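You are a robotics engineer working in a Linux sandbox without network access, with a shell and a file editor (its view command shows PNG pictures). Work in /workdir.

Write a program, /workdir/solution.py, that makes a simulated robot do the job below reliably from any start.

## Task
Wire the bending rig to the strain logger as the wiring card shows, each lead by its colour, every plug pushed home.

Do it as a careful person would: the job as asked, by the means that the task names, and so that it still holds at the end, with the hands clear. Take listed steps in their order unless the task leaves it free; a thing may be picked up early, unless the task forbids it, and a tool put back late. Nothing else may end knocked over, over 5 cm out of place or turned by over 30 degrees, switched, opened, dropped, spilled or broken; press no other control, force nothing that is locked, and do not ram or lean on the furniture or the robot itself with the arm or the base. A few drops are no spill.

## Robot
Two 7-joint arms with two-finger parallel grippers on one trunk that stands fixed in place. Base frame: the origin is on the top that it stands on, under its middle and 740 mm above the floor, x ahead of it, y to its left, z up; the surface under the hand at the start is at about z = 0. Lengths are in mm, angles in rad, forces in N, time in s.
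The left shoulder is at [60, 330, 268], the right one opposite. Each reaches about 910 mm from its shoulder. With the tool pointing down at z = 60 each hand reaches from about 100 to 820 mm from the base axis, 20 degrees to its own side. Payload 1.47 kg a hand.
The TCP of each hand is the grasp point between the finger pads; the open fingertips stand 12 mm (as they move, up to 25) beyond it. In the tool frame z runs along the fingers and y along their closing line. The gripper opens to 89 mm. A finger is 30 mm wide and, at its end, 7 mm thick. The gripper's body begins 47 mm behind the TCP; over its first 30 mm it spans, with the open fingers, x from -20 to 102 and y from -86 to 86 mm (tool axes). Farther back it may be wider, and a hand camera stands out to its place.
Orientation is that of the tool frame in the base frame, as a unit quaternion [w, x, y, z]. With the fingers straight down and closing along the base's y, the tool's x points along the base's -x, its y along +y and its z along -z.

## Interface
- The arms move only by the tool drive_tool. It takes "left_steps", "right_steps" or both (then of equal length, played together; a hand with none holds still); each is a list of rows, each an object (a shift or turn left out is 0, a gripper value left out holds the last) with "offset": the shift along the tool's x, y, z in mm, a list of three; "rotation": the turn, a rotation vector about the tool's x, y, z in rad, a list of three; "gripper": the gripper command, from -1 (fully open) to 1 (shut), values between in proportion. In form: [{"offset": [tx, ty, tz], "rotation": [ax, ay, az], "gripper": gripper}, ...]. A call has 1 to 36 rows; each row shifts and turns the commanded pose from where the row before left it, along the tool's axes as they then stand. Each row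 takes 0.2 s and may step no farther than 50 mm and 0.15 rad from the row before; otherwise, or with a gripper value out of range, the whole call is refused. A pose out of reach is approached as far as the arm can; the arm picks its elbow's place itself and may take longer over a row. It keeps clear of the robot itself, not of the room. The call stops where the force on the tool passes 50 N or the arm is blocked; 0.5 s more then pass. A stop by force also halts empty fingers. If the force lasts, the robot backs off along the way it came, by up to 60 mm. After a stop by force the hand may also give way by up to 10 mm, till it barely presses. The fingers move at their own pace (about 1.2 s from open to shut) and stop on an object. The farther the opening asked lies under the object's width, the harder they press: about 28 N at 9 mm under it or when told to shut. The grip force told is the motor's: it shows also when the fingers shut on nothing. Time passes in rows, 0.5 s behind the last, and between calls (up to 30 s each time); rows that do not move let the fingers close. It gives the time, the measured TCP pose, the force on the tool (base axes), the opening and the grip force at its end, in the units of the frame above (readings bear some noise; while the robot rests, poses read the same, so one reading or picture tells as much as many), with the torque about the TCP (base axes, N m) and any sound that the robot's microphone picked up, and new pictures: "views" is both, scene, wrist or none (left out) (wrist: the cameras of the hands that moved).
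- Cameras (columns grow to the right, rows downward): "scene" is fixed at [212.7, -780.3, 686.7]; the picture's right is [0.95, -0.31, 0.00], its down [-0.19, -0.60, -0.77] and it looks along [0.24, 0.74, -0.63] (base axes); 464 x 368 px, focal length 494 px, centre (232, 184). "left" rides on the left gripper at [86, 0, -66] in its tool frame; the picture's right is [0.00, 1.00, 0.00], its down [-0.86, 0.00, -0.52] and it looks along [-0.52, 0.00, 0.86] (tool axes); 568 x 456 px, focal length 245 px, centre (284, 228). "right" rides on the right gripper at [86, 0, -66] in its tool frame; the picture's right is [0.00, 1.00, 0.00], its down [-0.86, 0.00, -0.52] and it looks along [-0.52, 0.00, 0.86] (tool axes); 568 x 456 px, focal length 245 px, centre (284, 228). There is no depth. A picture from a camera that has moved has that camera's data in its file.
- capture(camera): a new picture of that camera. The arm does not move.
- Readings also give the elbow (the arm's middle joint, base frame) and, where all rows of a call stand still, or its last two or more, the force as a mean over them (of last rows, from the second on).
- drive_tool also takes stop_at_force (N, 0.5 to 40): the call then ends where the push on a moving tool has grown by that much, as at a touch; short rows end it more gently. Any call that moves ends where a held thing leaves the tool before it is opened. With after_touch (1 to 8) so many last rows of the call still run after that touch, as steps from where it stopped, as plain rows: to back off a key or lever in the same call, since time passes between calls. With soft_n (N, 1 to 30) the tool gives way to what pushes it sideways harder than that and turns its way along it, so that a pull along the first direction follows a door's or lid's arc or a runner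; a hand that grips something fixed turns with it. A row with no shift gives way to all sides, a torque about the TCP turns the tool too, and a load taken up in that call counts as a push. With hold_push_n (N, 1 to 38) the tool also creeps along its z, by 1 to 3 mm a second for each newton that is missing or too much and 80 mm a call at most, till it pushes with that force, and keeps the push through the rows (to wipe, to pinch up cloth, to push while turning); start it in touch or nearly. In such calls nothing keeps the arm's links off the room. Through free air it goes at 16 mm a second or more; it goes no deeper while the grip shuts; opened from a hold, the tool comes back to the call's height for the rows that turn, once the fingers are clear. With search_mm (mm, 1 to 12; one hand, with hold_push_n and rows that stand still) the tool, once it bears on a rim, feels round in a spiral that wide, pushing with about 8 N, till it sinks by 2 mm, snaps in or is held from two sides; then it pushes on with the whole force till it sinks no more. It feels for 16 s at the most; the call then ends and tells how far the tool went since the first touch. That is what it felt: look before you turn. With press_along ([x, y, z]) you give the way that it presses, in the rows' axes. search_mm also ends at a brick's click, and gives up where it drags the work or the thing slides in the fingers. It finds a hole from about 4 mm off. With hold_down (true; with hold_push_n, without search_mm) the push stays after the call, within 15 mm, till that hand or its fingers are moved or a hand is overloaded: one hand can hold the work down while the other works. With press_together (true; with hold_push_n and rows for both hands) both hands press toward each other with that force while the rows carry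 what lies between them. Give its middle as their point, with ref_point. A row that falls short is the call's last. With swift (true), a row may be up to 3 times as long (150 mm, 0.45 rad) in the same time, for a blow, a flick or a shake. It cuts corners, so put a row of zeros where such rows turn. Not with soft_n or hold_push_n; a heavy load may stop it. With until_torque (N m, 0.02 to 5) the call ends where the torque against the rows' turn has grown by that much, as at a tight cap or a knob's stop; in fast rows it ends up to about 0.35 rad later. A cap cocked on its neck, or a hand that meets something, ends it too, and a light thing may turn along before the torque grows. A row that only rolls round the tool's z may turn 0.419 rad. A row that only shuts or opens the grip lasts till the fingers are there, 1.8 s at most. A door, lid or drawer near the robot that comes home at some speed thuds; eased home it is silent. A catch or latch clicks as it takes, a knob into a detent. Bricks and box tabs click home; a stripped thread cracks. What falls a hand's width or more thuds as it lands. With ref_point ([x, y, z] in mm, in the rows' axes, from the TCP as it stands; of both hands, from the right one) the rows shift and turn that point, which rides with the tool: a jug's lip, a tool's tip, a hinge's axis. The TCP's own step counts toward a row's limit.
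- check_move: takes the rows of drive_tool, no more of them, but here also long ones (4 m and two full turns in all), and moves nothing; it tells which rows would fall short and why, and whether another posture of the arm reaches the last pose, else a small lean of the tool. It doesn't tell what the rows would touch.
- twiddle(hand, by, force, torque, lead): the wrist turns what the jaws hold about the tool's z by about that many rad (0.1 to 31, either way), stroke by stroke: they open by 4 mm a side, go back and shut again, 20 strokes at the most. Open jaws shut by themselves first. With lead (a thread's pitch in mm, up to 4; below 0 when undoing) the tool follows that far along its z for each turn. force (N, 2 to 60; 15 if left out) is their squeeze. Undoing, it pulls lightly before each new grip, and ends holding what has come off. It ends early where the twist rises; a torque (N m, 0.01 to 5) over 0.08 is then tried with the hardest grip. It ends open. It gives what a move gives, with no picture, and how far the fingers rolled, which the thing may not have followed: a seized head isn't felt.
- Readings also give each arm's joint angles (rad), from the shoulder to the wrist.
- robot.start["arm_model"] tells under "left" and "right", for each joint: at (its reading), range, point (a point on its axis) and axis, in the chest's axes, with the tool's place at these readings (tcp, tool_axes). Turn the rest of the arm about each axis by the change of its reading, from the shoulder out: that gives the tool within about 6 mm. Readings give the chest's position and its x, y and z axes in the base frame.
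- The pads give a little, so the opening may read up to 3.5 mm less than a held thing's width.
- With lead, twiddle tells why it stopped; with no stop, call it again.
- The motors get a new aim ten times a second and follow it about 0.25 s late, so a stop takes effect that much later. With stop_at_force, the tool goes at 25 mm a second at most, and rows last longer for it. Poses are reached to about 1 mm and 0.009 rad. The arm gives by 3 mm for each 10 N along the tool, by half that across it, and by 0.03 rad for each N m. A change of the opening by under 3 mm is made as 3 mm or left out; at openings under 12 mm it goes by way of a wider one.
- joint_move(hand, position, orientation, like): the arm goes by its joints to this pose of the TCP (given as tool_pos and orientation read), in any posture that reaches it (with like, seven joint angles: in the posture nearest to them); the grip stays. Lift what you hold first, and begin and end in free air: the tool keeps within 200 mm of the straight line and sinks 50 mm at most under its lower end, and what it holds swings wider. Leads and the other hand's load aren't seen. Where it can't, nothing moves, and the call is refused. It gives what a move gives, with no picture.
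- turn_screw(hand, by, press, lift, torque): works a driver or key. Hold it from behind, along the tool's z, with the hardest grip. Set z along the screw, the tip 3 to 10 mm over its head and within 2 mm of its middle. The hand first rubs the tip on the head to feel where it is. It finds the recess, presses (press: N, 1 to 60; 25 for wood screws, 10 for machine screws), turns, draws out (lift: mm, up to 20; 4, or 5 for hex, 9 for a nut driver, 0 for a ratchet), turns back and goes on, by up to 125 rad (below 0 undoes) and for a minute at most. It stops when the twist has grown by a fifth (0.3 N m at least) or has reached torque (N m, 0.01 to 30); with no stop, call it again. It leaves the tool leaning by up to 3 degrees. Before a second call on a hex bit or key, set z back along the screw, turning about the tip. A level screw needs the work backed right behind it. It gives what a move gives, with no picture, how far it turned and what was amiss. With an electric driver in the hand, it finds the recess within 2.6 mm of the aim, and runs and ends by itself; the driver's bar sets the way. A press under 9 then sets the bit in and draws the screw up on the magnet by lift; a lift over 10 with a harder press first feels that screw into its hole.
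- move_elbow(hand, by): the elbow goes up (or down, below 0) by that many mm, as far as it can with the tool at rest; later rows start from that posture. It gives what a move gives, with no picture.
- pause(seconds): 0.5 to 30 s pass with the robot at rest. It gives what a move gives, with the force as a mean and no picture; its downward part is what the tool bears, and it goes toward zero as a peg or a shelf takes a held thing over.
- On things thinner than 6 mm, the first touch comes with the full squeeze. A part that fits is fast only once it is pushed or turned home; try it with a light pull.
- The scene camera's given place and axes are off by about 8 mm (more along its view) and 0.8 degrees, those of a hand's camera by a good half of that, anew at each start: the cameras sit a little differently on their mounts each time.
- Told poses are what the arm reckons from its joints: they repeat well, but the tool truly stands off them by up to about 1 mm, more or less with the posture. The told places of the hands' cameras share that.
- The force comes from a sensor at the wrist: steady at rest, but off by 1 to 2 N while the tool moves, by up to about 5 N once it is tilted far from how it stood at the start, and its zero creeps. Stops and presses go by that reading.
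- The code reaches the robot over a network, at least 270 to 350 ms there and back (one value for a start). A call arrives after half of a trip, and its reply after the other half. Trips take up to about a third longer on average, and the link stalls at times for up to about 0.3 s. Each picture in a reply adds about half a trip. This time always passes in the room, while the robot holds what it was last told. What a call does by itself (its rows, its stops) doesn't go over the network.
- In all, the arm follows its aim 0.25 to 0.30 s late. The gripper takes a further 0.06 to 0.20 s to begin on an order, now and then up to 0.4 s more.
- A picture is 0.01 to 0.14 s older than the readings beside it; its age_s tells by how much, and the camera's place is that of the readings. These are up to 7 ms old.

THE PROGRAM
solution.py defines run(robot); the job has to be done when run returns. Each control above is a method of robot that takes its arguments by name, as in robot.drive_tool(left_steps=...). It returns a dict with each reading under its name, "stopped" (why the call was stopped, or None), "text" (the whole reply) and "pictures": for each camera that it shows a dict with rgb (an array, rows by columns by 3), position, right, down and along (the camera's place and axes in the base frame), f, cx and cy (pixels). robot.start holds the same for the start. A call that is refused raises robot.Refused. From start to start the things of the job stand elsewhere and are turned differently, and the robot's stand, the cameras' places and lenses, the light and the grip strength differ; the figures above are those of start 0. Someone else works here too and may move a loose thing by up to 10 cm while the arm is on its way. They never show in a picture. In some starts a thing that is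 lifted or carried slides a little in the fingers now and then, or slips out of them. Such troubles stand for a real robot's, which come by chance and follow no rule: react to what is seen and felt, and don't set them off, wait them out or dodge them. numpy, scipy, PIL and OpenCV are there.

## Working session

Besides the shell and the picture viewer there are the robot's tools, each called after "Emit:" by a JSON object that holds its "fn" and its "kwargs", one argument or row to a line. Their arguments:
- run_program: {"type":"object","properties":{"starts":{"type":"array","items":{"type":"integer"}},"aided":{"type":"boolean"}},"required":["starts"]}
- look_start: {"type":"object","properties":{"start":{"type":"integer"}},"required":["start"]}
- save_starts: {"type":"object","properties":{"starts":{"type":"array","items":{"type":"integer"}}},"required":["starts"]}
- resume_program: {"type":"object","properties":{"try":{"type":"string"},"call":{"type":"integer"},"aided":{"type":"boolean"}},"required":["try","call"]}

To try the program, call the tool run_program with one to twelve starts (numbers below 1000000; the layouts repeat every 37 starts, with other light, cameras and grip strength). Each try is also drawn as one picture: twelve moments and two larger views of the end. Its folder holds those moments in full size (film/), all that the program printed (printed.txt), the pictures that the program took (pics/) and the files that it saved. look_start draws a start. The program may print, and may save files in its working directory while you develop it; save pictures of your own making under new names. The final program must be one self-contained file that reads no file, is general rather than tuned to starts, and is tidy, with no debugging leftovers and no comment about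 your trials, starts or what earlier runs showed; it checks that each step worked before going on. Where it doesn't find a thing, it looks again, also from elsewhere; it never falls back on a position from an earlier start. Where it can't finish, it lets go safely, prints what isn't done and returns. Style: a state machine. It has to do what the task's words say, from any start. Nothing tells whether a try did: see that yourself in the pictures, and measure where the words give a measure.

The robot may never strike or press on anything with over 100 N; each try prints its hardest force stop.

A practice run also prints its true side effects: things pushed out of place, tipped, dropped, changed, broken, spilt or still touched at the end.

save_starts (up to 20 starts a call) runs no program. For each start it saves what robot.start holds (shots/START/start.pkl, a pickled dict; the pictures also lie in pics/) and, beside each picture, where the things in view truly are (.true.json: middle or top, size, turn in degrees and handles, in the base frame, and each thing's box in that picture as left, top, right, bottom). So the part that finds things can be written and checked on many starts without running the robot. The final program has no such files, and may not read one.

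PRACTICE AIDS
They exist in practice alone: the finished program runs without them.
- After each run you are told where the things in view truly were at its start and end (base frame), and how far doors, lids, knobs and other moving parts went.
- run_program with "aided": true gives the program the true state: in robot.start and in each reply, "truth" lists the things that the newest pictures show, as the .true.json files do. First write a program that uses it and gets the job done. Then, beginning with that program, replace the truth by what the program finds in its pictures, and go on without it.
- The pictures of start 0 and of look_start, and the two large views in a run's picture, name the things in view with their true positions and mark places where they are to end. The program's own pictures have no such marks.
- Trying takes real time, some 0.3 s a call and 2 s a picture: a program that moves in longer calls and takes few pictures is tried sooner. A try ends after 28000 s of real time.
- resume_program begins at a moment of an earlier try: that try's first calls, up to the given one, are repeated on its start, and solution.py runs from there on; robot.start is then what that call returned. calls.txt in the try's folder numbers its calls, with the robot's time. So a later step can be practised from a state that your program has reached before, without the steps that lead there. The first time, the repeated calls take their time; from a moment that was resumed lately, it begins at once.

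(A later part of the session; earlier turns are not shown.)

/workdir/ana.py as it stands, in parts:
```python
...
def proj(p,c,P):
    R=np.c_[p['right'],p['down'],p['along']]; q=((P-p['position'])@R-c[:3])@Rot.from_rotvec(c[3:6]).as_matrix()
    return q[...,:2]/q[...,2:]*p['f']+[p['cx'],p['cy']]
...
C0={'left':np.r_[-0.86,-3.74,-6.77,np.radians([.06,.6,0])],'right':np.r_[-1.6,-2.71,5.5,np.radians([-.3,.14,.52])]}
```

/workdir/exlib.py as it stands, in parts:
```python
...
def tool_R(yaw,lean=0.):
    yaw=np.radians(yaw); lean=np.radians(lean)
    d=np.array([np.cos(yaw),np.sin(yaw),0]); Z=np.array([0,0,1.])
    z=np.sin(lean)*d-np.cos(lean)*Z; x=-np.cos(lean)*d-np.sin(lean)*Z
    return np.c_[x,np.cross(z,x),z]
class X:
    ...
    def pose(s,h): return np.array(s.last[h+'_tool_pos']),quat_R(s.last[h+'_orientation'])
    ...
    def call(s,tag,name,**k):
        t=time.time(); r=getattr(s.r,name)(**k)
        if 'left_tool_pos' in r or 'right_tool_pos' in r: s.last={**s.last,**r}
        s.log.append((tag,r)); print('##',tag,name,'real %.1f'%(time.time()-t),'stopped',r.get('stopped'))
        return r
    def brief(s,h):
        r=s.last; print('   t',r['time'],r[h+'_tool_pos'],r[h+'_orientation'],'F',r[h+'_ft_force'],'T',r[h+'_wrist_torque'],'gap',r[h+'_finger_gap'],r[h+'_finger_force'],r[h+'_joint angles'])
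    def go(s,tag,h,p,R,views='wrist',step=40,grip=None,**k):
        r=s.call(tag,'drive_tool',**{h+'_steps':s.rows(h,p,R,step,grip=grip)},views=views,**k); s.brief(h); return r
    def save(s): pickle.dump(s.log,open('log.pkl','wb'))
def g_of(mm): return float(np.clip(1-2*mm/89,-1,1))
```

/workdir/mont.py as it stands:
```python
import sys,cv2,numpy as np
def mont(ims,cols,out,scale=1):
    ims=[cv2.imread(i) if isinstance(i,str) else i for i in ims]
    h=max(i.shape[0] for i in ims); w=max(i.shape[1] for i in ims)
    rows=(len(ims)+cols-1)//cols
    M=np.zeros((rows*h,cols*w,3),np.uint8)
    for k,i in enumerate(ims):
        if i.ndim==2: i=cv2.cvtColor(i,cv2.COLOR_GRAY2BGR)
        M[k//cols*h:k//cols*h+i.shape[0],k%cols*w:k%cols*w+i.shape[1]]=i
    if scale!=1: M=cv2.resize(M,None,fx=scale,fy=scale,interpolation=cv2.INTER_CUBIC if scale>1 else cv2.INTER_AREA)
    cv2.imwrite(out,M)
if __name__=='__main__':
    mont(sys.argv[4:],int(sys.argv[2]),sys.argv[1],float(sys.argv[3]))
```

View /workdir/tmp/a.png

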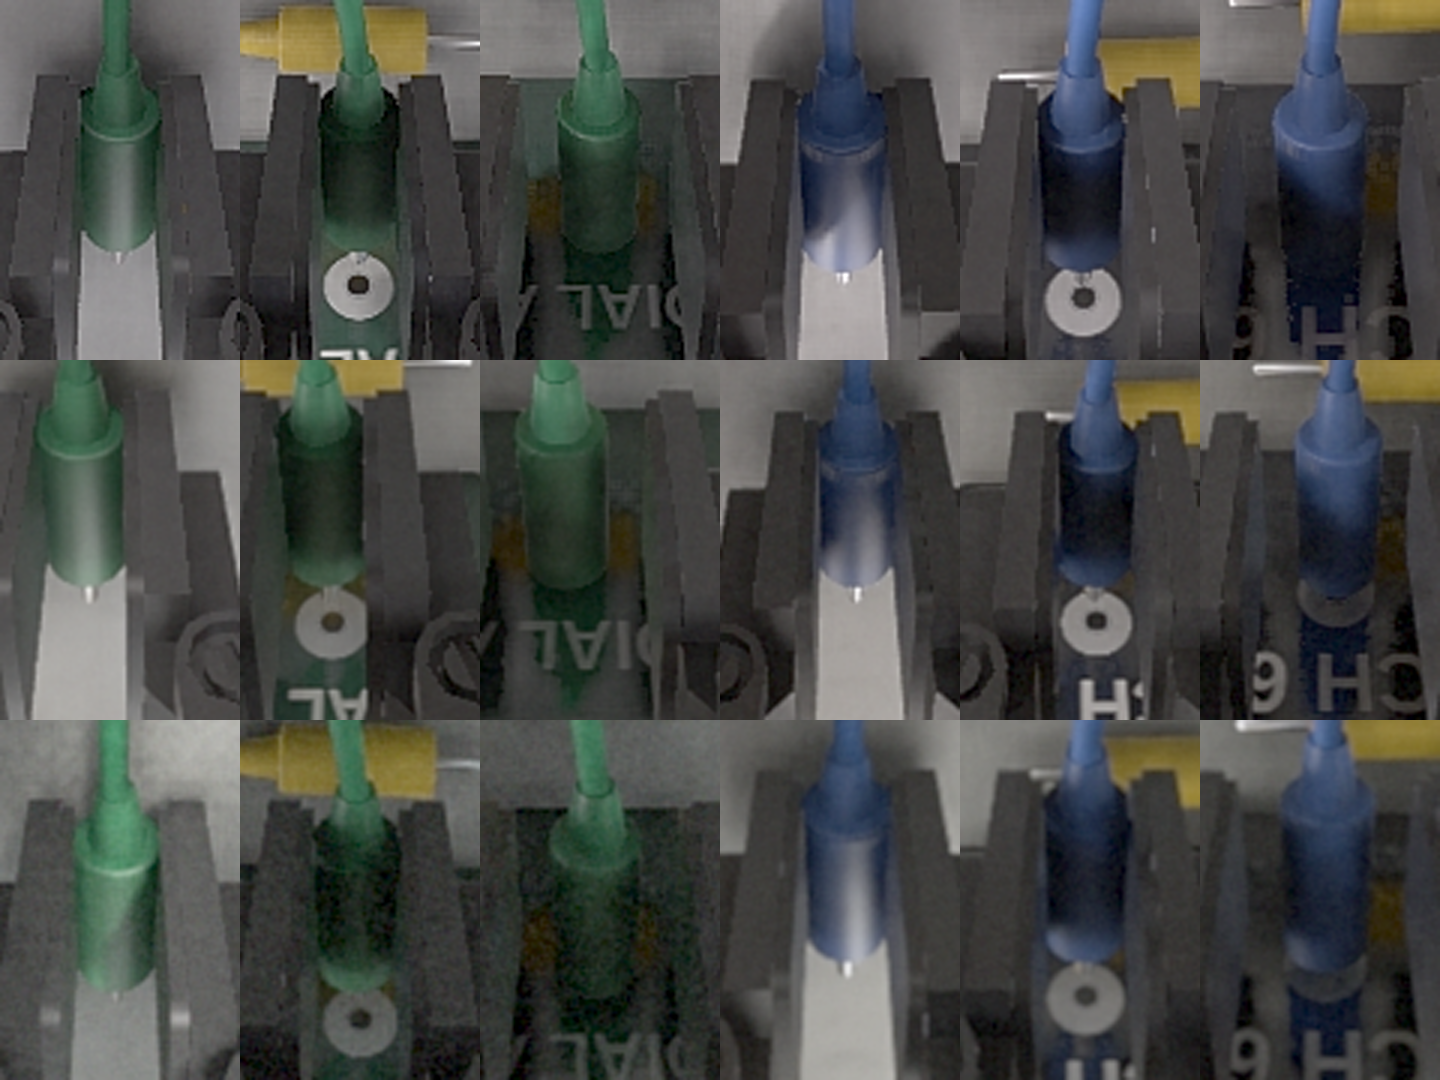

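```bash
cd /workdir && grep STEP runs/008_start37/out.txt | sed -n '31p;36p;44,47p;52p'; python3 - <<'E'
import pickle
keys={round(float(pickle.load(open(f'runs/008_start{s}/log.pkl','rb'))[0][1]['pictures']['scene']['position'].sum())):s for s in (0,37,74,111)}
print(keys)
open('solution.py','w').write(open('exlib.py').read()+f"KEYS={keys}\n"+'''
def run(robot):
    import sys; sys.stdout=open('out.txt','w',buffering=1)
    x=X(robot); v=robot.start['pictures']['scene']['position'].sum(); me=KEYS[min(KEYS,key=lambda k:abs(k-v))]
    def plugs(c): return [(t['centre'],t['yaw'],t['tilt']) for t in x.last['truth'] if t['name']==c+' plug']
    def pick(h,pc,yaw,tip=1.,lean=3):
        R=tool_R(yaw,lean); hold=np.array([-6.,0,25.2-7+tip+21*np.sin(np.radians(lean))]); pc=np.array([*pc,7.])
        x.go('above',h,pc-R@hold+[0,0,70],R,grip=g_of(22),views='none')
        x.go('down',h,pc-R@hold,R,step=15,views='none')
        x.call('close','drive_tool',**{h+'_steps':[{'gripper':1},{}]},views='wrist'); x.brief(h)
        p,Rm=x.pose(h); hold=Rm.T@(pc-p)
        x.go('up',h,p+[0,0,50],R,step=20,views='none'); return hold
    def insert(h,c,hold,box,k,tilt=0,dz=0,dy=0,dyaw=0,push=24,lean=3):
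        a=np.radians(box[2]); n=np.array([np.cos(a),np.sin(a),0]); t=np.array([-n[1],n[0],0])
        S=np.array([box[0],box[1],40+dz])+t*((2.5-k)*44+dy); R0=tool_R(box[2],lean); tip=hold+R0.T@n*27
        R=tool_R(box[2]+dyaw,lean+tilt)
        def rel():
            p,Rm=x.pose(h); e=p+Rm@tip-S; return np.round([e@n,e@t+dy,e[2]+dz],1)
        x.go('carry',h,S-n*30-R@tip+[0,0,10],R,step=20,views='none')
        x.go('pre',h,S-n*5-R@tip,R,step=10)
        r=x.go('touch',h,S+n*10-R@tip,R,step=1.5,stop_at_force=3); a0=rel(); t0=r['time']
        r=x.call('search','drive_tool',**{h+'_steps':[{}]*3},hold_push_n=push,search_mm=6,press_along=[float(v) for v in R.T@n],views='wrist'); x.brief(h)
        print('RES',h,'tilt',tilt,'dyaw',dyaw,'touch',a0,'end',rel(),r.get('heard'),round(r['time']-t0,1),str(r['stopped'])[30:70],[q for q in plugs(c) if q[0][2]>20])
        r=x.go('pull',h,x.pose(h)[0]-n*6,R,step=1,views='none'); f=r[h+'_ft_force']
        r=x.go('pull',h,x.pose(h)[0]-n*30,R,step=2); print('RES   pull',f,r['stopped'],r.get('heard'),rel(),r[h+'_finger_gap'],[q for q in plugs(c) if q[0][2]>20])
    RIG=(458.3,158.3,-.65); LOG=(435.9,-161.9,-3.5)
    if me==0:
        h='right'
        x.go('a',h,[340,-170,150],tool_R(-93.5,0),views='none',grip=g_of(22))
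        for z in (134,132,130,128,126):
            x.go('b',h,[402,-170,z],tool_R(-93.5,0),views='none',step=15)
            x.go('probe',h,[425,-170,z],tool_R(-93.5,0),views='none',step=2,stop_at_force=3)
            print('RES PROBE y',x.pose(h)[0][2]-110,435.4-x.pose(h)[0][0],x.last[h+'_finger_gap'])
        x.go('a',h,[300,-480,150],tool_R(-93.5,0),views='none')
        for lean in (20,30,40):
            x.go('a',h,[300,-480,75],tool_R(-90,lean),views='none')
            x.go('a',h,[300,-480,20],tool_R(-90,lean),views='none',step=2,stop_at_force=3); print('RES lean',lean,x.pose(h)[0])
        x.go('a',h,[300,-480,150],tool_R(-90,0),views='none')
        for h,pc,yaw,c in (('right',(403,-258.5),-2,'yellow'),('left',(422,268.5),-2,'yellow')):
            q=min(plugs(c),key=lambda q:abs(q[0][1]-pc[1])); pc=np.array([q[0][0],q[0][1]-1.5*np.sign(pc[1])])
            R=tool_R(yaw,0)
            x.go('a',h,[350,pc[1],150],R,views='none',grip=g_of(40))
            x.go('a',h,[pc[0]-4,pc[1],55],R)
            x.go('a',h,[pc[0]-4,pc[1],26],R,step=1.5,stop_at_force=2); print('RES end touch',x.pose(h)[0],x.last[h+'_ft_force'],plugs(c))
            x.go('a',h,[pc[0]-4,pc[1],max(x.pose(h)[0][2]+.5,30)],R,step=1.5,views='none')
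            x.call('close','drive_tool',**{h+'_steps':[{'gripper':g_of(27)},{}]},views='wrist'); print('RES end',x.last[h+'_finger_gap'],x.last[h+'_finger_force'],x.last[h+'_ft_force'],plugs(c))
            x.go('a',h,x.pose(h)[0]+[0,0,25],R,step=10)
            x.go('a',h,x.pose(h)[0]+[-60,np.sign(pc[1])*90,0],tool_R(np.sign(pc[1])*10,0),step=15); print('RES moved',x.pose(h)[0],x.last[h+'_finger_gap'],plugs(c))
            x.go('a',h,x.pose(h)[0]+[0,0,-24],x.pose(h)[1],step=10,views='none')
            x.call('open','drive_tool',**{h+'_steps':[{'gripper':g_of(40)},{}]})
            x.go('a',h,x.pose(h)[0]+[0,0,120],R,step=20,views='both');print('RES laid',plugs(c))
    else:
        T={37:[dict(tilt=4),dict(tilt=8),dict(tilt=12)],74:[dict(dz=.8),dict(dz=4.5),dict(dy=-3,dz=-3)],111:[dict(dyaw=4),dict(tilt=-5),dict(dyaw=8)]}[me]
        for h,c,pc,yaw,box,k in (('left','green',(333,297),90,RIG,1),('right','blue',(301,-304),-91,LOG,3)):
            hold=pick(h,pc,yaw,tip=1 if h=='left' else 4.3)
            for t in T: insert(h,c,hold,box,k,**t)
            x.go('a',h,[330,np.sign(pc[1])*280,70],tool_R(yaw/2,3),views='none')
    x.save()
''')
E
```

```text
STEP 4 [-26.8  -0.3  -0.8] [-5.4, -0.2, 2.0] None 13.7
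STEP 9 [-26.9  -0.3  -0.7] [-18.4, 1.1, 10.0] None 13.7
STEP 17 [-25.1  -0.6  -4.7] [-25.7, 2.9, 5.7] None 13.7
STEP 18 [-25.   -0.6  -5.3] [-26.5, 4.2, 4.7] None 13.7
STEP 19 [-17.6  -0.2  -3.1] [-13.6, 2.7, 1.4] None 13.7
STEP 20 [-17.6  -0.2  -3.1] [-17.6, 4.1, 4.7] None 13.7
STEP 25 [-17.4  -0.2  -3.4] [-27.4, 4.0, 10.8] None 13.7
{119: 0, -420: 37, -512: 74, -174: 111}
```

Emit:
{"fn": "run_program", "kwargs": {
  "starts": [0,37,74,111],
  "aided": true
}}

```text
start 0: the program ran to its end; ended at 96 s after 39 calls; force stops 0; side effects: none; picture: runs/009_start0/film.png
truly, at the start (base frame, mm): green lead middle [332.0, 32.0, 3.0]; green plug middle [333.0, 297.0, 7.0], turned 0.0 degrees; green plug middle [332.0, -233.0, 7.0], turned -1.0 degrees; red lead middle [221.0, 2.0, 3.0]; red plug middle [225.0, 267.0, 7.0], turned -1.0 degrees; red plug middle [219.0, -263.0, 7.0], turned -2.0 degrees; yellow lead middle [411.0, 5.0, 3.0]; yellow plug middle [422.0, 270.0, 7.0], turned 178.0 degrees; yellow plug middle [403.0, -260.0, 7.0], turned -2.0 degrees; blue lead middle [306.0, -39.0, 3.0]; blue plug middle [309.0, 226.0, 7.0], turned -1.0 degrees; blue plug middle [301.0, -304.0, 7.0], turned 179.0 degrees; white lead middle [372.0, -27.0, 3.0]; white plug middle [372.0, 238.0, 7.0], turned -179.0 degrees; white plug middle [371.0, -292.0, 7.0], turned -180.0 degrees; orange lead middle [261.0, -12.0, 3.0]
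truly, at the end (base frame, mm): green lead middle [332.0, 33.0, 3.0]; green plug middle [333.0, 298.0, 7.0], turned -1.0 degrees; green plug middle [332.0, -232.0, 7.0], turned 0.0 degrees; red lead middle [221.0, 2.0, 3.0]; red plug middle [225.0, 267.0, 7.0], turned -1.0 degrees; red plug middle [219.0, -263.0, 7.0], turned -2.0 degrees; yellow lead middle [364.0, 0.0, 4.0]; yellow plug middle [355.0, 264.0, 7.0], turned -175.0 degrees; yellow plug middle [352.0, -265.0, 7.0], turned -6.0 degrees; blue lead middle [306.0, -39.0, 3.0]; blue plug middle [309.0, 226.0, 7.0], turned -1.0 degrees; blue plug middle [301.0, -304.0, 7.0], turned 179.0 degrees; white lead middle [372.0, -27.0, 3.0]; white plug middle [372.0, 238.0, 7.0], turned 180.0 degrees; white plug middle [372.0, -292.0, 7.0], turned 0.0 degrees; orange lead middle [261.0, -12.0, 3.0]

start 37: the program ran to its end; ended at 127 s after 46 calls; force stops 0; side effects: bl green a is still touched; bl blue b is still touched; picture: runs/009_start37/film.png
truly, at the start (base frame, mm): green lead middle [332.0, 32.0, 3.0]; green plug middle [333.0, 297.0, 7.0], turned 0.0 degrees; green plug middle [332.0, -233.0, 7.0], turned -1.0 degrees; red lead middle [221.0, 2.0, 3.0]; red plug middle [225.0, 267.0, 7.0], turned -1.0 degrees; red plug middle [219.0, -263.0, 7.0], turned -2.0 degrees; yellow lead middle [411.0, 5.0, 3.0]; yellow plug middle [422.0, 270.0, 7.0], turned 178.0 degrees; yellow plug middle [403.0, -260.0, 7.0], turned -2.0 degrees; blue lead middle [306.0, -39.0, 3.0]; blue plug middle [309.0, 226.0, 7.0], turned -1.0 degrees; blue plug middle [301.0, -304.0, 7.0], turned 179.0 degrees; white lead middle [372.0, -27.0, 3.0]; white plug middle [372.0, 238.0, 7.0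], turned -179.0 degrees; white plug middle [371.0, -292.0, 7.0], turned -180.0 degrees; orange lead middle [261.0, -12.0, 3.0]
truly, at the end (base frame, mm): green lead middle [305.0, 41.0, 17.0]; green plug middle [335.0, 284.0, 51.0], turned 162.0 degrees; green plug middle [332.0, -221.0, 7.0], turned 4.0 degrees; red lead middle [221.0, 2.0, 3.0]; red plug middle [225.0, 267.0, 7.0], turned -1.0 degrees; red plug middle [219.0, -263.0, 7.0], turned -2.0 degrees; yellow lead middle [411.0, 5.0, 3.0]; yellow plug middle [422.0, 270.0, 7.0], turned 178.0 degrees; yellow plug middle [403.0, -260.0, 7.0], turned -2.0 degrees; blue lead middle [287.0, -39.0, 16.0]; blue plug middle [305.0, 223.0, 7.0], turned -6.0 degrees; blue plug middle [332.0, -283.0, 44.0], turned -98.0 degrees; white lead middle [372.0, -27.0, 3.0]; white plug middle [372.0, 238.0, 7.0], turned -179.0 degrees; white plug middle [371.0, -292.0, 7.0], turned -180.0 degrees; orange lead middle [249.0, -11.0, 3.0]

start 74: the program ran to its end; ended at 127 s after 46 calls; force stops 1, the hardest at 85 N; side effects: bl green a is still touched; picture: runs/009_start74/film.png
truly, at the start (base frame, mm): green lead middle [332.0, 32.0, 3.0]; green plug middle [333.0, 297.0, 7.0], turned 0.0 degrees; green plug middle [332.0, -233.0, 7.0], turned -1.0 degrees; red lead middle [221.0, 2.0, 3.0]; red plug middle [225.0, 267.0, 7.0], turned -1.0 degrees; red plug middle [219.0, -263.0, 7.0], turned -2.0 degrees; yellow lead middle [411.0, 5.0, 3.0]; yellow plug middle [422.0, 270.0, 7.0], turned 178.0 degrees; yellow plug middle [403.0, -260.0, 7.0], turned -2.0 degrees; blue lead middle [306.0, -39.0, 3.0]; blue plug middle [309.0, 226.0, 7.0], turned -1.0 degrees; blue plug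 middle [301.0, -304.0, 7.0], turned 179.0 degrees; white lead middle [372.0, -27.0, 3.0]; white plug middle [372.0, 238.0, 7.0], turned -179.0 degrees; white plug middle [371.0, -292.0, 7.0], turned -180.0 degrees; orange lead middle [261.0, -12.0, 3.0]
truly, at the end (base frame, mm): green lead middle [301.0, 41.0, 14.0]; green plug middle [334.0, 284.0, 51.0], turned 116.0 degrees; green plug middle [331.0, -220.0, 7.0], turned -177.0 degrees; red lead middle [221.0, 2.0, 3.0]; red plug middle [219.0, -263.0, 7.0], turned -2.0 degrees; yellow lead middle [411.0, 5.0, 3.0]; yellow plug middle [422.0, 270.0, 7.0], turned 178.0 degrees; yellow plug middle [403.0, -260.0, 7.0], turned -2.0 degrees; blue lead middle [296.0, -10.0, 5.0]; blue plug middle [312.0, 242.0, 7.0], turned -1.0 degrees; blue plug middle [412.0, -181.0, 34.0], turned 161.0 degrees; white lead middle [372.0, -27.0, 3.0]; white plug middle [372.0, 238.0, 7.0], turned -179.0 degrees; white plug middle [371.0, -292.0, 7.0], turned -180.0 degrees; orange lead middle [253.0, -11.0, 3.0]; orange plug middle [262.0, 253.0, 7.0], turned 180.0 degrees

start 111: the program ran to its end; ended at 135 s after 46 calls; force stops 0; side effects: none; picture: runs/009_start111/film.png
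truly, at the start (base frame, mm): green lead middle [332.0, 32.0, 3.0]; green plug middle [333.0, 297.0, 7.0], turned 0.0 degrees; green plug middle [332.0, -233.0, 7.0], turned -1.0 degrees; red lead middle [221.0, 2.0, 3.0]; red plug middle [225.0, 267.0, 7.0], turned -1.0 degrees; red plug middle [219.0, -263.0, 7.0], turned -2.0 degrees; yellow lead middle [411.0, 5.0, 3.0]; yellow plug middle [422.0, 270.0, 7.0], turned 178.0 degrees; yellow plug middle [403.0, -260.0, 7.0], turned -2.0 degrees; blue lead middle [306.0, -39.0, 3.0]; blue plug middle [309.0, 226.0, 7.0], turned -1.0 degrees; blue plug middle [301.0, -304.0, 7.0], turned 179.0 degrees; white lead middle [372.0, -27.0, 3.0]; white plug middle [372.0, 238.0, 7.0], turned -179.0 degrees; white plug middle [371.0, -292.0, 7.0], turned -180.0 degrees; orange lead middle [261.0, -12.0, 3.0]
truly, at the end (base frame, mm): green lead middle [335.0, 29.0, 9.0]; green plug middle [330.0, -232.0, 7.0], turned -179.0 degrees; red lead middle [221.0, 2.0, 3.0]; red plug middle [225.0, 267.0, 7.0], turned -1.0 degrees; red plug middle [219.0, -263.0, 7.0], turned -2.0 degrees; yellow lead middle [411.0, 5.0, 3.0]; yellow plug middle [422.0, 270.0, 7.0], turned 178.0 degrees; yellow plug middle [403.0, -260.0, 7.0], turned -2.0 degrees; blue lead middle [299.0, -8.0, 5.0]; blue plug middle [311.0, 246.0, 7.0], turned 2.0 degrees; blue plug middle [411.0, -184.0, 32.0], turned -177.0 degrees; white lead middle [372.0, -27.0, 3.0]; white plug middle [372.0, 238.0, 7.0], turned -179.0 degrees; white plug middle [371.0, -292.0, 7.0], turned -180.0 degrees; orange lead middle [259.0, -12.0, 3.0]; orange plug middle [262.0, 253.0, 7.0], turned 180.0 degrees
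```

```bash
cd /workdir; for s in 0 37 74 111; do echo == $s; grep RES runs/009_start$s/out.txt | sed 's/\.0\b//g' | cut -c5-230; done
```

```text
== 0
PROBE y 24 9.799999999999955 21.6
PROBE y 20.69999999999999 14.399999999999977 21.6
PROBE y 18.69999999999999 13.5 21.6
PROBE y 18.30000000000001 18.399999999999977 21.2
PROBE y 16.799999999999997 24.69999999999999 21.2
lean 20 [ 300.  -479.8   29. ]
lean 30 [ 300.5 -480.    29.6]
lean 40 [ 300.5 -479.    29.1]
end touch [ 399.5 -257.9   34.2] [0.2, -0.1, 1] [([423, 270, 7], 178, 90), ([403, -260, 7], 12, 92)]
end 29.9 17.6 [0.1, -0.7, 4.2] [([422, 268, 7], 178, 90), ([403, -261, 7], 3, 91)]
moved [ 338.7 -349.2   59.1] 29.9 [([415, 172, 7], 174, 90), ([341, -351, 30], -5, 91)]
laid [([416, 172, 7], 174, 90), ([341, -352, 7], -10, 90)]
end touch [412.3 169.7  33.7] [-0.2, 0, 0.9] [([417, 172, 7], 167, 92), ([341, -352, 7], -10, 90)]
end 30.4 17.4 [-0.5, 0.7, 3] [([417, 172, 7], 171, 91), ([341, -352, 7], -10, 90)]
moved [351.6 261.4  58.8] 30.4 [([356, 264, 30], -176, 90), ([354, -264, 7], -6, 90)]
laid [([355, 264, 7], -175, 90), ([352, -265, 7], -6, 90)]
== 37
left tilt 4 dyaw 0 touch [ 1.8  0.3 -0.2] end [14.7  0.5 -2.5] snap 7.7 it sank and bears again, or is held from [([446, 225, 40], 87, 90)]
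  pull [9, 0.2, -6.6] None pop [-19.1   0.8   1.8] 14 [([412, 225, 40], 78, 91)]
left tilt 8 dyaw 0 touch [ 0.7  0.1 -0.3] end [15.   1.1 -1. ] snap 4.8 it sank and bears again, or is held from [([446, 225, 40], 88, 90)]
  pull [10.3, -0.9, -8.8] None pop [-18.    0.8   5.5] 13.7 [([413, 225, 42], 83, 91)]
left tilt 12 dyaw 0 touch [ 0.3  0.2 -0.3] end [8.1 0.7 1.9] None 5.9 it sank and bears again, or is held from [([439, 225, 38], 72, 95)]
  pull [12.9, 0.5, -5.8] None None [-29.    0.1   2.9] 13.7 [([403, 225, 38], 72, 95)]
right tilt 4 dyaw 0 touch [ 1.5  0.2 -0.2] end [14.7  0.4 -1.9] snap 4.2  it sank and bears again, or is held fro [([421, -183, 40], -95, 90)]
  pull [7.5, -1.1, -5.2] None pop [-19.8  -0.    2.2] 13.7 [([387, -181, 40], -98, 91)]
right tilt 8 dyaw 0 touch [0.6 0.1 0.4] end [15.5  0.3 -0.9] snap 4.9  it sank and bears again, or is held fro [([421, -183, 40], -92, 90)]
  pull [5, 0.6, -4.2] None pop [-17.9  -0.2   5.5] 13.7 [([389, -181, 40], -95, 90)]
right tilt 12 dyaw 0 touch [ 0.6 -1.2 -0.1] end [16.5  0.3  1.4] snap 6.9  it sank and bears again, or is held fro [([421, -183, 40], -94, 90)]
  pull [2.5, -1, -0.9] None pop [-15.2   0.6   7.1] 13.7 [([391, -181, 38], -95, 90)]
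== 74
left tilt 0 dyaw 0 touch [ 4.   0.6 -0.3] end [14.3  0.9 -1.6] snap 3.8 it sank and bears again, or is held from [([446, 225, 41], 146, 88)]
  pull [12.9, 0.6, -9.5] None pop [-21.3   1.3   0.3] 13.9 [([410, 225, 41], 64, 91)]
left tilt 0 dyaw 0 touch [ 0.3 -0.2  4.4] end [14.5  0.8 -2. ] snap 8.7 it sank and bears again, or is held from [([446, 225, 40], 147, 89)]
  pull [11.8, -1.6, -8.2] None pop [-20.5   1.    0.5] 13.9 [([411, 225, 41], 42, 91)]
left tilt 0 dyaw 0 touch [ 0.6 -2.6 -3.1] end [14.6  0.7 -1.8] snap 8.5 it sank and bears again, or is held from [([446, 224, 40], 112, 89)]
  pull [13, 0.5, -9.4] None pop [-19.9   0.6   0.3] 13.9 [([411, 225, 41], 60, 91)]
right tilt 0 dyaw 0 touch [ 1.7 -0.   0.2] end [10.3 -0.5 -1.4] None 3.9  it sank and bears again, or is held fro [([417, -183, 41], -86, 88)]
  pull [5.5, 2.1, -10.8] None None [-23.8  -0.6   1.7] 13.7 [([383, -181, 41], -94, 90)]
right tilt 0 dyaw 0 touch [ 0.2 -0.4  4.3] end [15.9 -1.2 -1.5] snap 6.4  it sank and bears again, or is held fro [([422, -184, 40], -92, 90)]
  pull [13.4, 0.6, -12.5] stopped in row 10 (right hand): the held thing left the tool; the commanded pose is now the measured one None [-5.1  0.1  3.7] 0 [([413, -182, 36], 165, 99)]
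right tilt 0 dyaw 0 touch [-5.4 -1.6  1.6] end [16.7 -2.   4.2] None 3.8  it sank and bears again, or is held fro [([412, -181, 34], 161, 105)]
  pull [-0.3, -0.1, -0.1] None None [-18.5  -2.2   5.4] 0 [([412, -181, 34], 161, 105)]
== 111
left tilt 0 dyaw 4 touch [ 2.5  0.3 -0.3] end [ 9.4  0.9 -1.2] None 3.3 it sank and bears again, or is held from [([440, 223, 41], -159, 88)]
  pull [5.3, -0.9, -6.5] None None [-25.8   0.8   0.6] 13.9 [([405, 223, 41], -44, 91)]
left tilt -5 dyaw 0 touch [ 4.4 -0.1 -0.8] end [ 9.6  0.  -2.3] None 7.2 it sank and bears again, or is held from [([440, 225, 42], -156, 86)]
  pull [5.8, -0.6, -4.8] None None [-26.    0.6  -2. ] 13.9 [([405, 226, 41], -134, 88)]
left tilt 0 dyaw 8 touch [ 3.9  0.5 -1.4] end [ 8.9  0.7 -2.4] None 14.5 it sank and bears again, or is held from [([440, 223, 41], -165, 88)]
  pull [10.3, 1.2, -9.5] stopped in row 13 (left hand): the held thing left the tool; the commanded pose is now the measured one None [-13.8  -0.1   6.7] 0 [([439, 224, 38], -51, 96)]
right tilt 0 dyaw 4 touch [ 3.2  0.3 -0. ] end [14.9 -0.2 -2.9] snap 7.8  it sank and bears again, or is held fro [([422, -184, 40], -90, 90)]
  pull [9.7, 0.1, -6.3] stopped in row 15 (right hand): the held thing left the tool; the commanded pose is now the measured one None [-19.5   0.7  -0.1] 0 [([411, -183, 36], -177, 100)]
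right tilt -5 dyaw 0 touch [-3.4 -0.4  0.5] end [15.5 -0.5  2.3] pop 3.8  it sank and bears again, or is held fro [([411, -183, 34], 177, 104)]
  pull [-0.4, 0.1, 0.5] None None [-22.2  -0.4   0.5] 0 [([411, -183, 34], 178, 104)]
right tilt 0 dyaw 8 touch [-4.7 -0.4  0.9] end [15.5 -1.2  2.5] None 3.8  it sank and bears again, or is held fro [([411, -184, 32], -177, 108)]
  pull [0.1, -0.2, -0.1] None None [-19.5  -0.5   4.1] 0 [([411, -184, 32], -177, 108)]
```

```bash
cd /workdir
python3 - <<'E'
from ana import *
from mont import mont
log=dict(pickle.load(open('runs/005_start0/log.pkl','rb')))
ims=[]
for k in ('start','left0','left7'):
    p=log[k]['pictures']['left']; ims.append(cv2.resize(p['rgb'][150:400,90:480,::-1],None,fx=2,fy=2,interpolation=cv2.INTER_CUBIC))
ims.append(cv2.resize(cv2.imread('shots/1/pics/000_scene.png')[130:296,10:270],None,fx=3,fy=3,interpolation=cv2.INTER_CUBIC))
mont(ims,2,'tmp/a.png')
E
```

```text
(no output)
```

View /workdir/tmp/a.png

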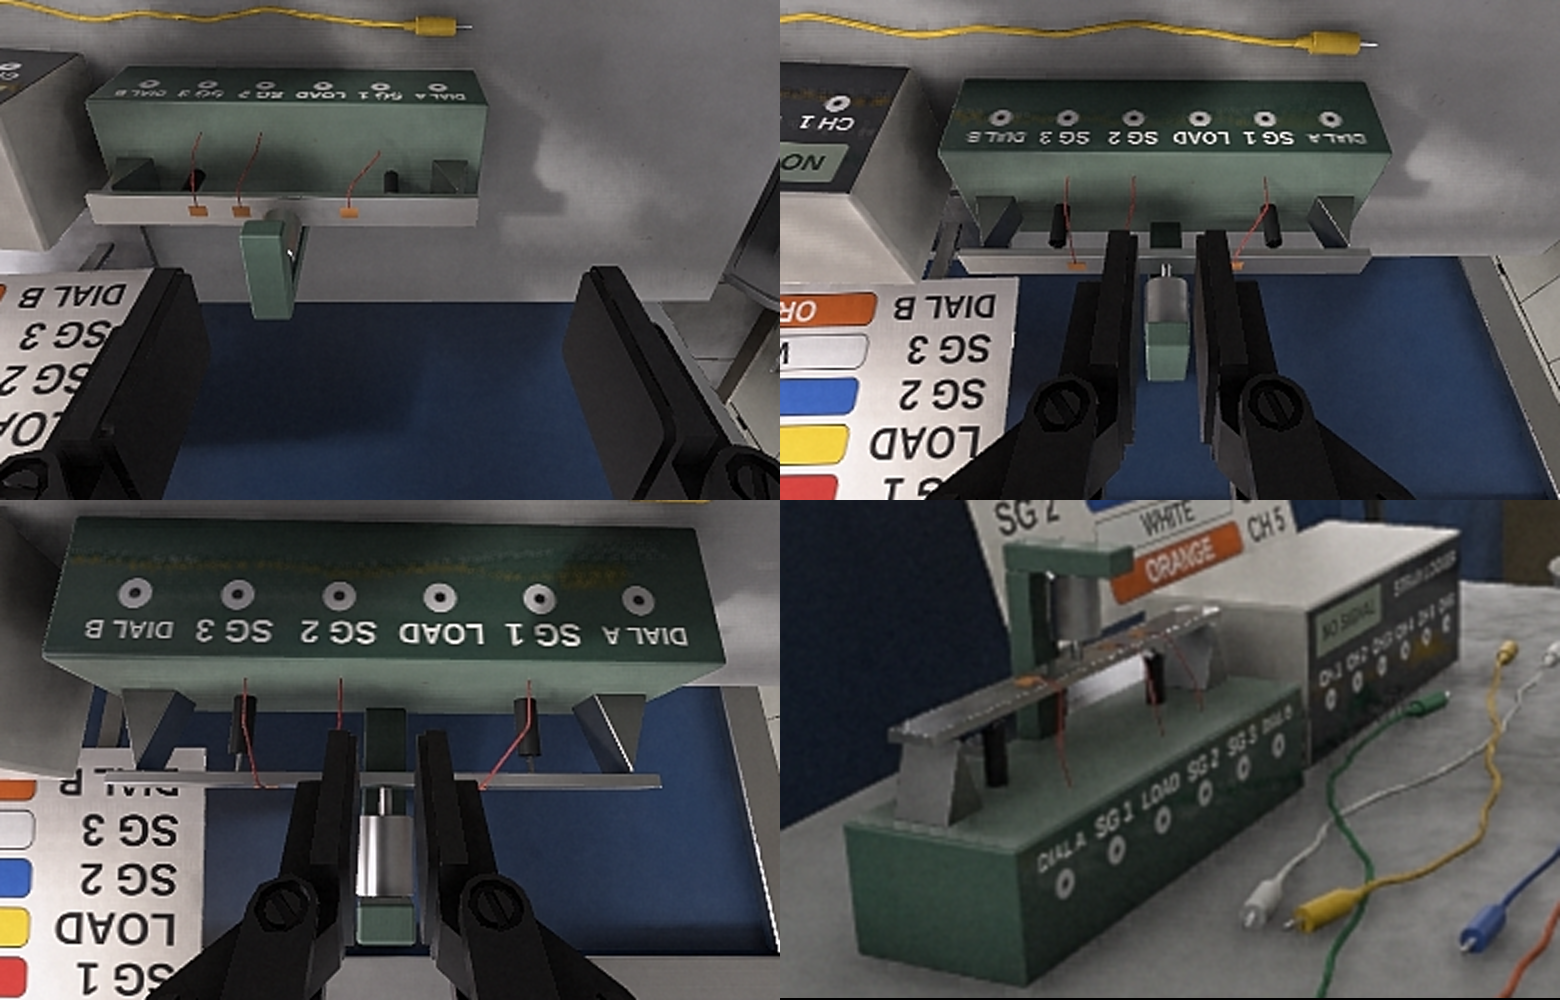

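```bash
cd /workdir && python3 - <<'E'
from ana import *
log=dict(pickle.load(open('runs/005_start0/log.pkl','rb')))
P=[log[k]['pictures']['left'] for k in ('start','left0','left7')]
off=[(0,0),(780,0),(0,500)]
def T(name,*uv):
    o=least_squares(lambda X:np.concatenate([proj(P[i],C0['left'],X)-((np.array(u)-off[i])/2+[90,150]) for i,u in enumerate(uv) if u]),[500,150,100]); print(name,o.x-[458.3,158.3,0],o.fun.std().round(2))
T('top front R',(86,98),(940,152),(43,656)); T('top front L',(490,104),(1392,152),(727,661))
T('beam front R',(87,193),(960,256),(106,774)); T('beam front L',(478,198),(1371,256),(661,777))
T('gantry front R',(243,235),(1145,345),(357,940)); T('gantry front L',(286,235),(1189,345),(414,940))
T('wire',(380,151),(1265,177),(528,679)); T('top back L',(476,194),(1352,232),(668,712))
T('card corner',(140,271),(1018,281),(204,750))
log=dict(pickle.load(open('runs/004_start0/log.pkl','rb')))
P=[log[k]['pictures']['right'] for k in ('start','R5')]
def T(name,a,b):
    b=(np.array(b)-[625,501.6])/1.1
    o=least_squares(lambda X:np.r_[proj(P[0],C0['right'],X)-a,proj(P[1],C0['right'],X)-b],[600,-150,200]); print(name,o.x,o.fun.std().round(2))
T('card bottom R',(146,290),(747,685)); T('card bottom L',(418,277),(1099,670))
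T('orange R',(206,301),(828,700));T('orange L',(344,296),(997,693));T('red R',(183,410),(833,808));T('red L',(366,404),(999,803))
T('yellow R',(190,376),(832,782));T('yellow L',(360,371),(998,776))
E
```

```text
top front R [  -3.33 -141.62   69.41] 0.29
top front L [  2.43 144.62  66.75] 0.38
beam front R [  49.68 -135.73  111.84] 0.87
beam front L [ 53.83 135.57 111.47] 0.78
gantry front R [ 30.43 -11.73 177.64] 0.92
gantry front L [ 30.79  11.74 177.64] 1.09
wire [39.22 68.67 63.91] 1.66
top back L [ 70.4  146.2   77.88] 5.19
card corner [ 146.38 -127.6    87.03] 2.09
card bottom R [ 621.44 -382.06   88.43] 0.09
card bottom L [598.3   29.29  89.82] 0.27
orange R [ 625.34 -284.87  107.93] 0.21
orange L [620.04 -81.57 105.3 ] 0.29
red R [ 657.89 -282.47  234.43] 0.24
red L [652.44 -80.52 232.45] 0.44
yellow R [ 646.3  -281.71  204.19] 0.43
yellow L [644.25 -80.66 201.14] 0.81
```

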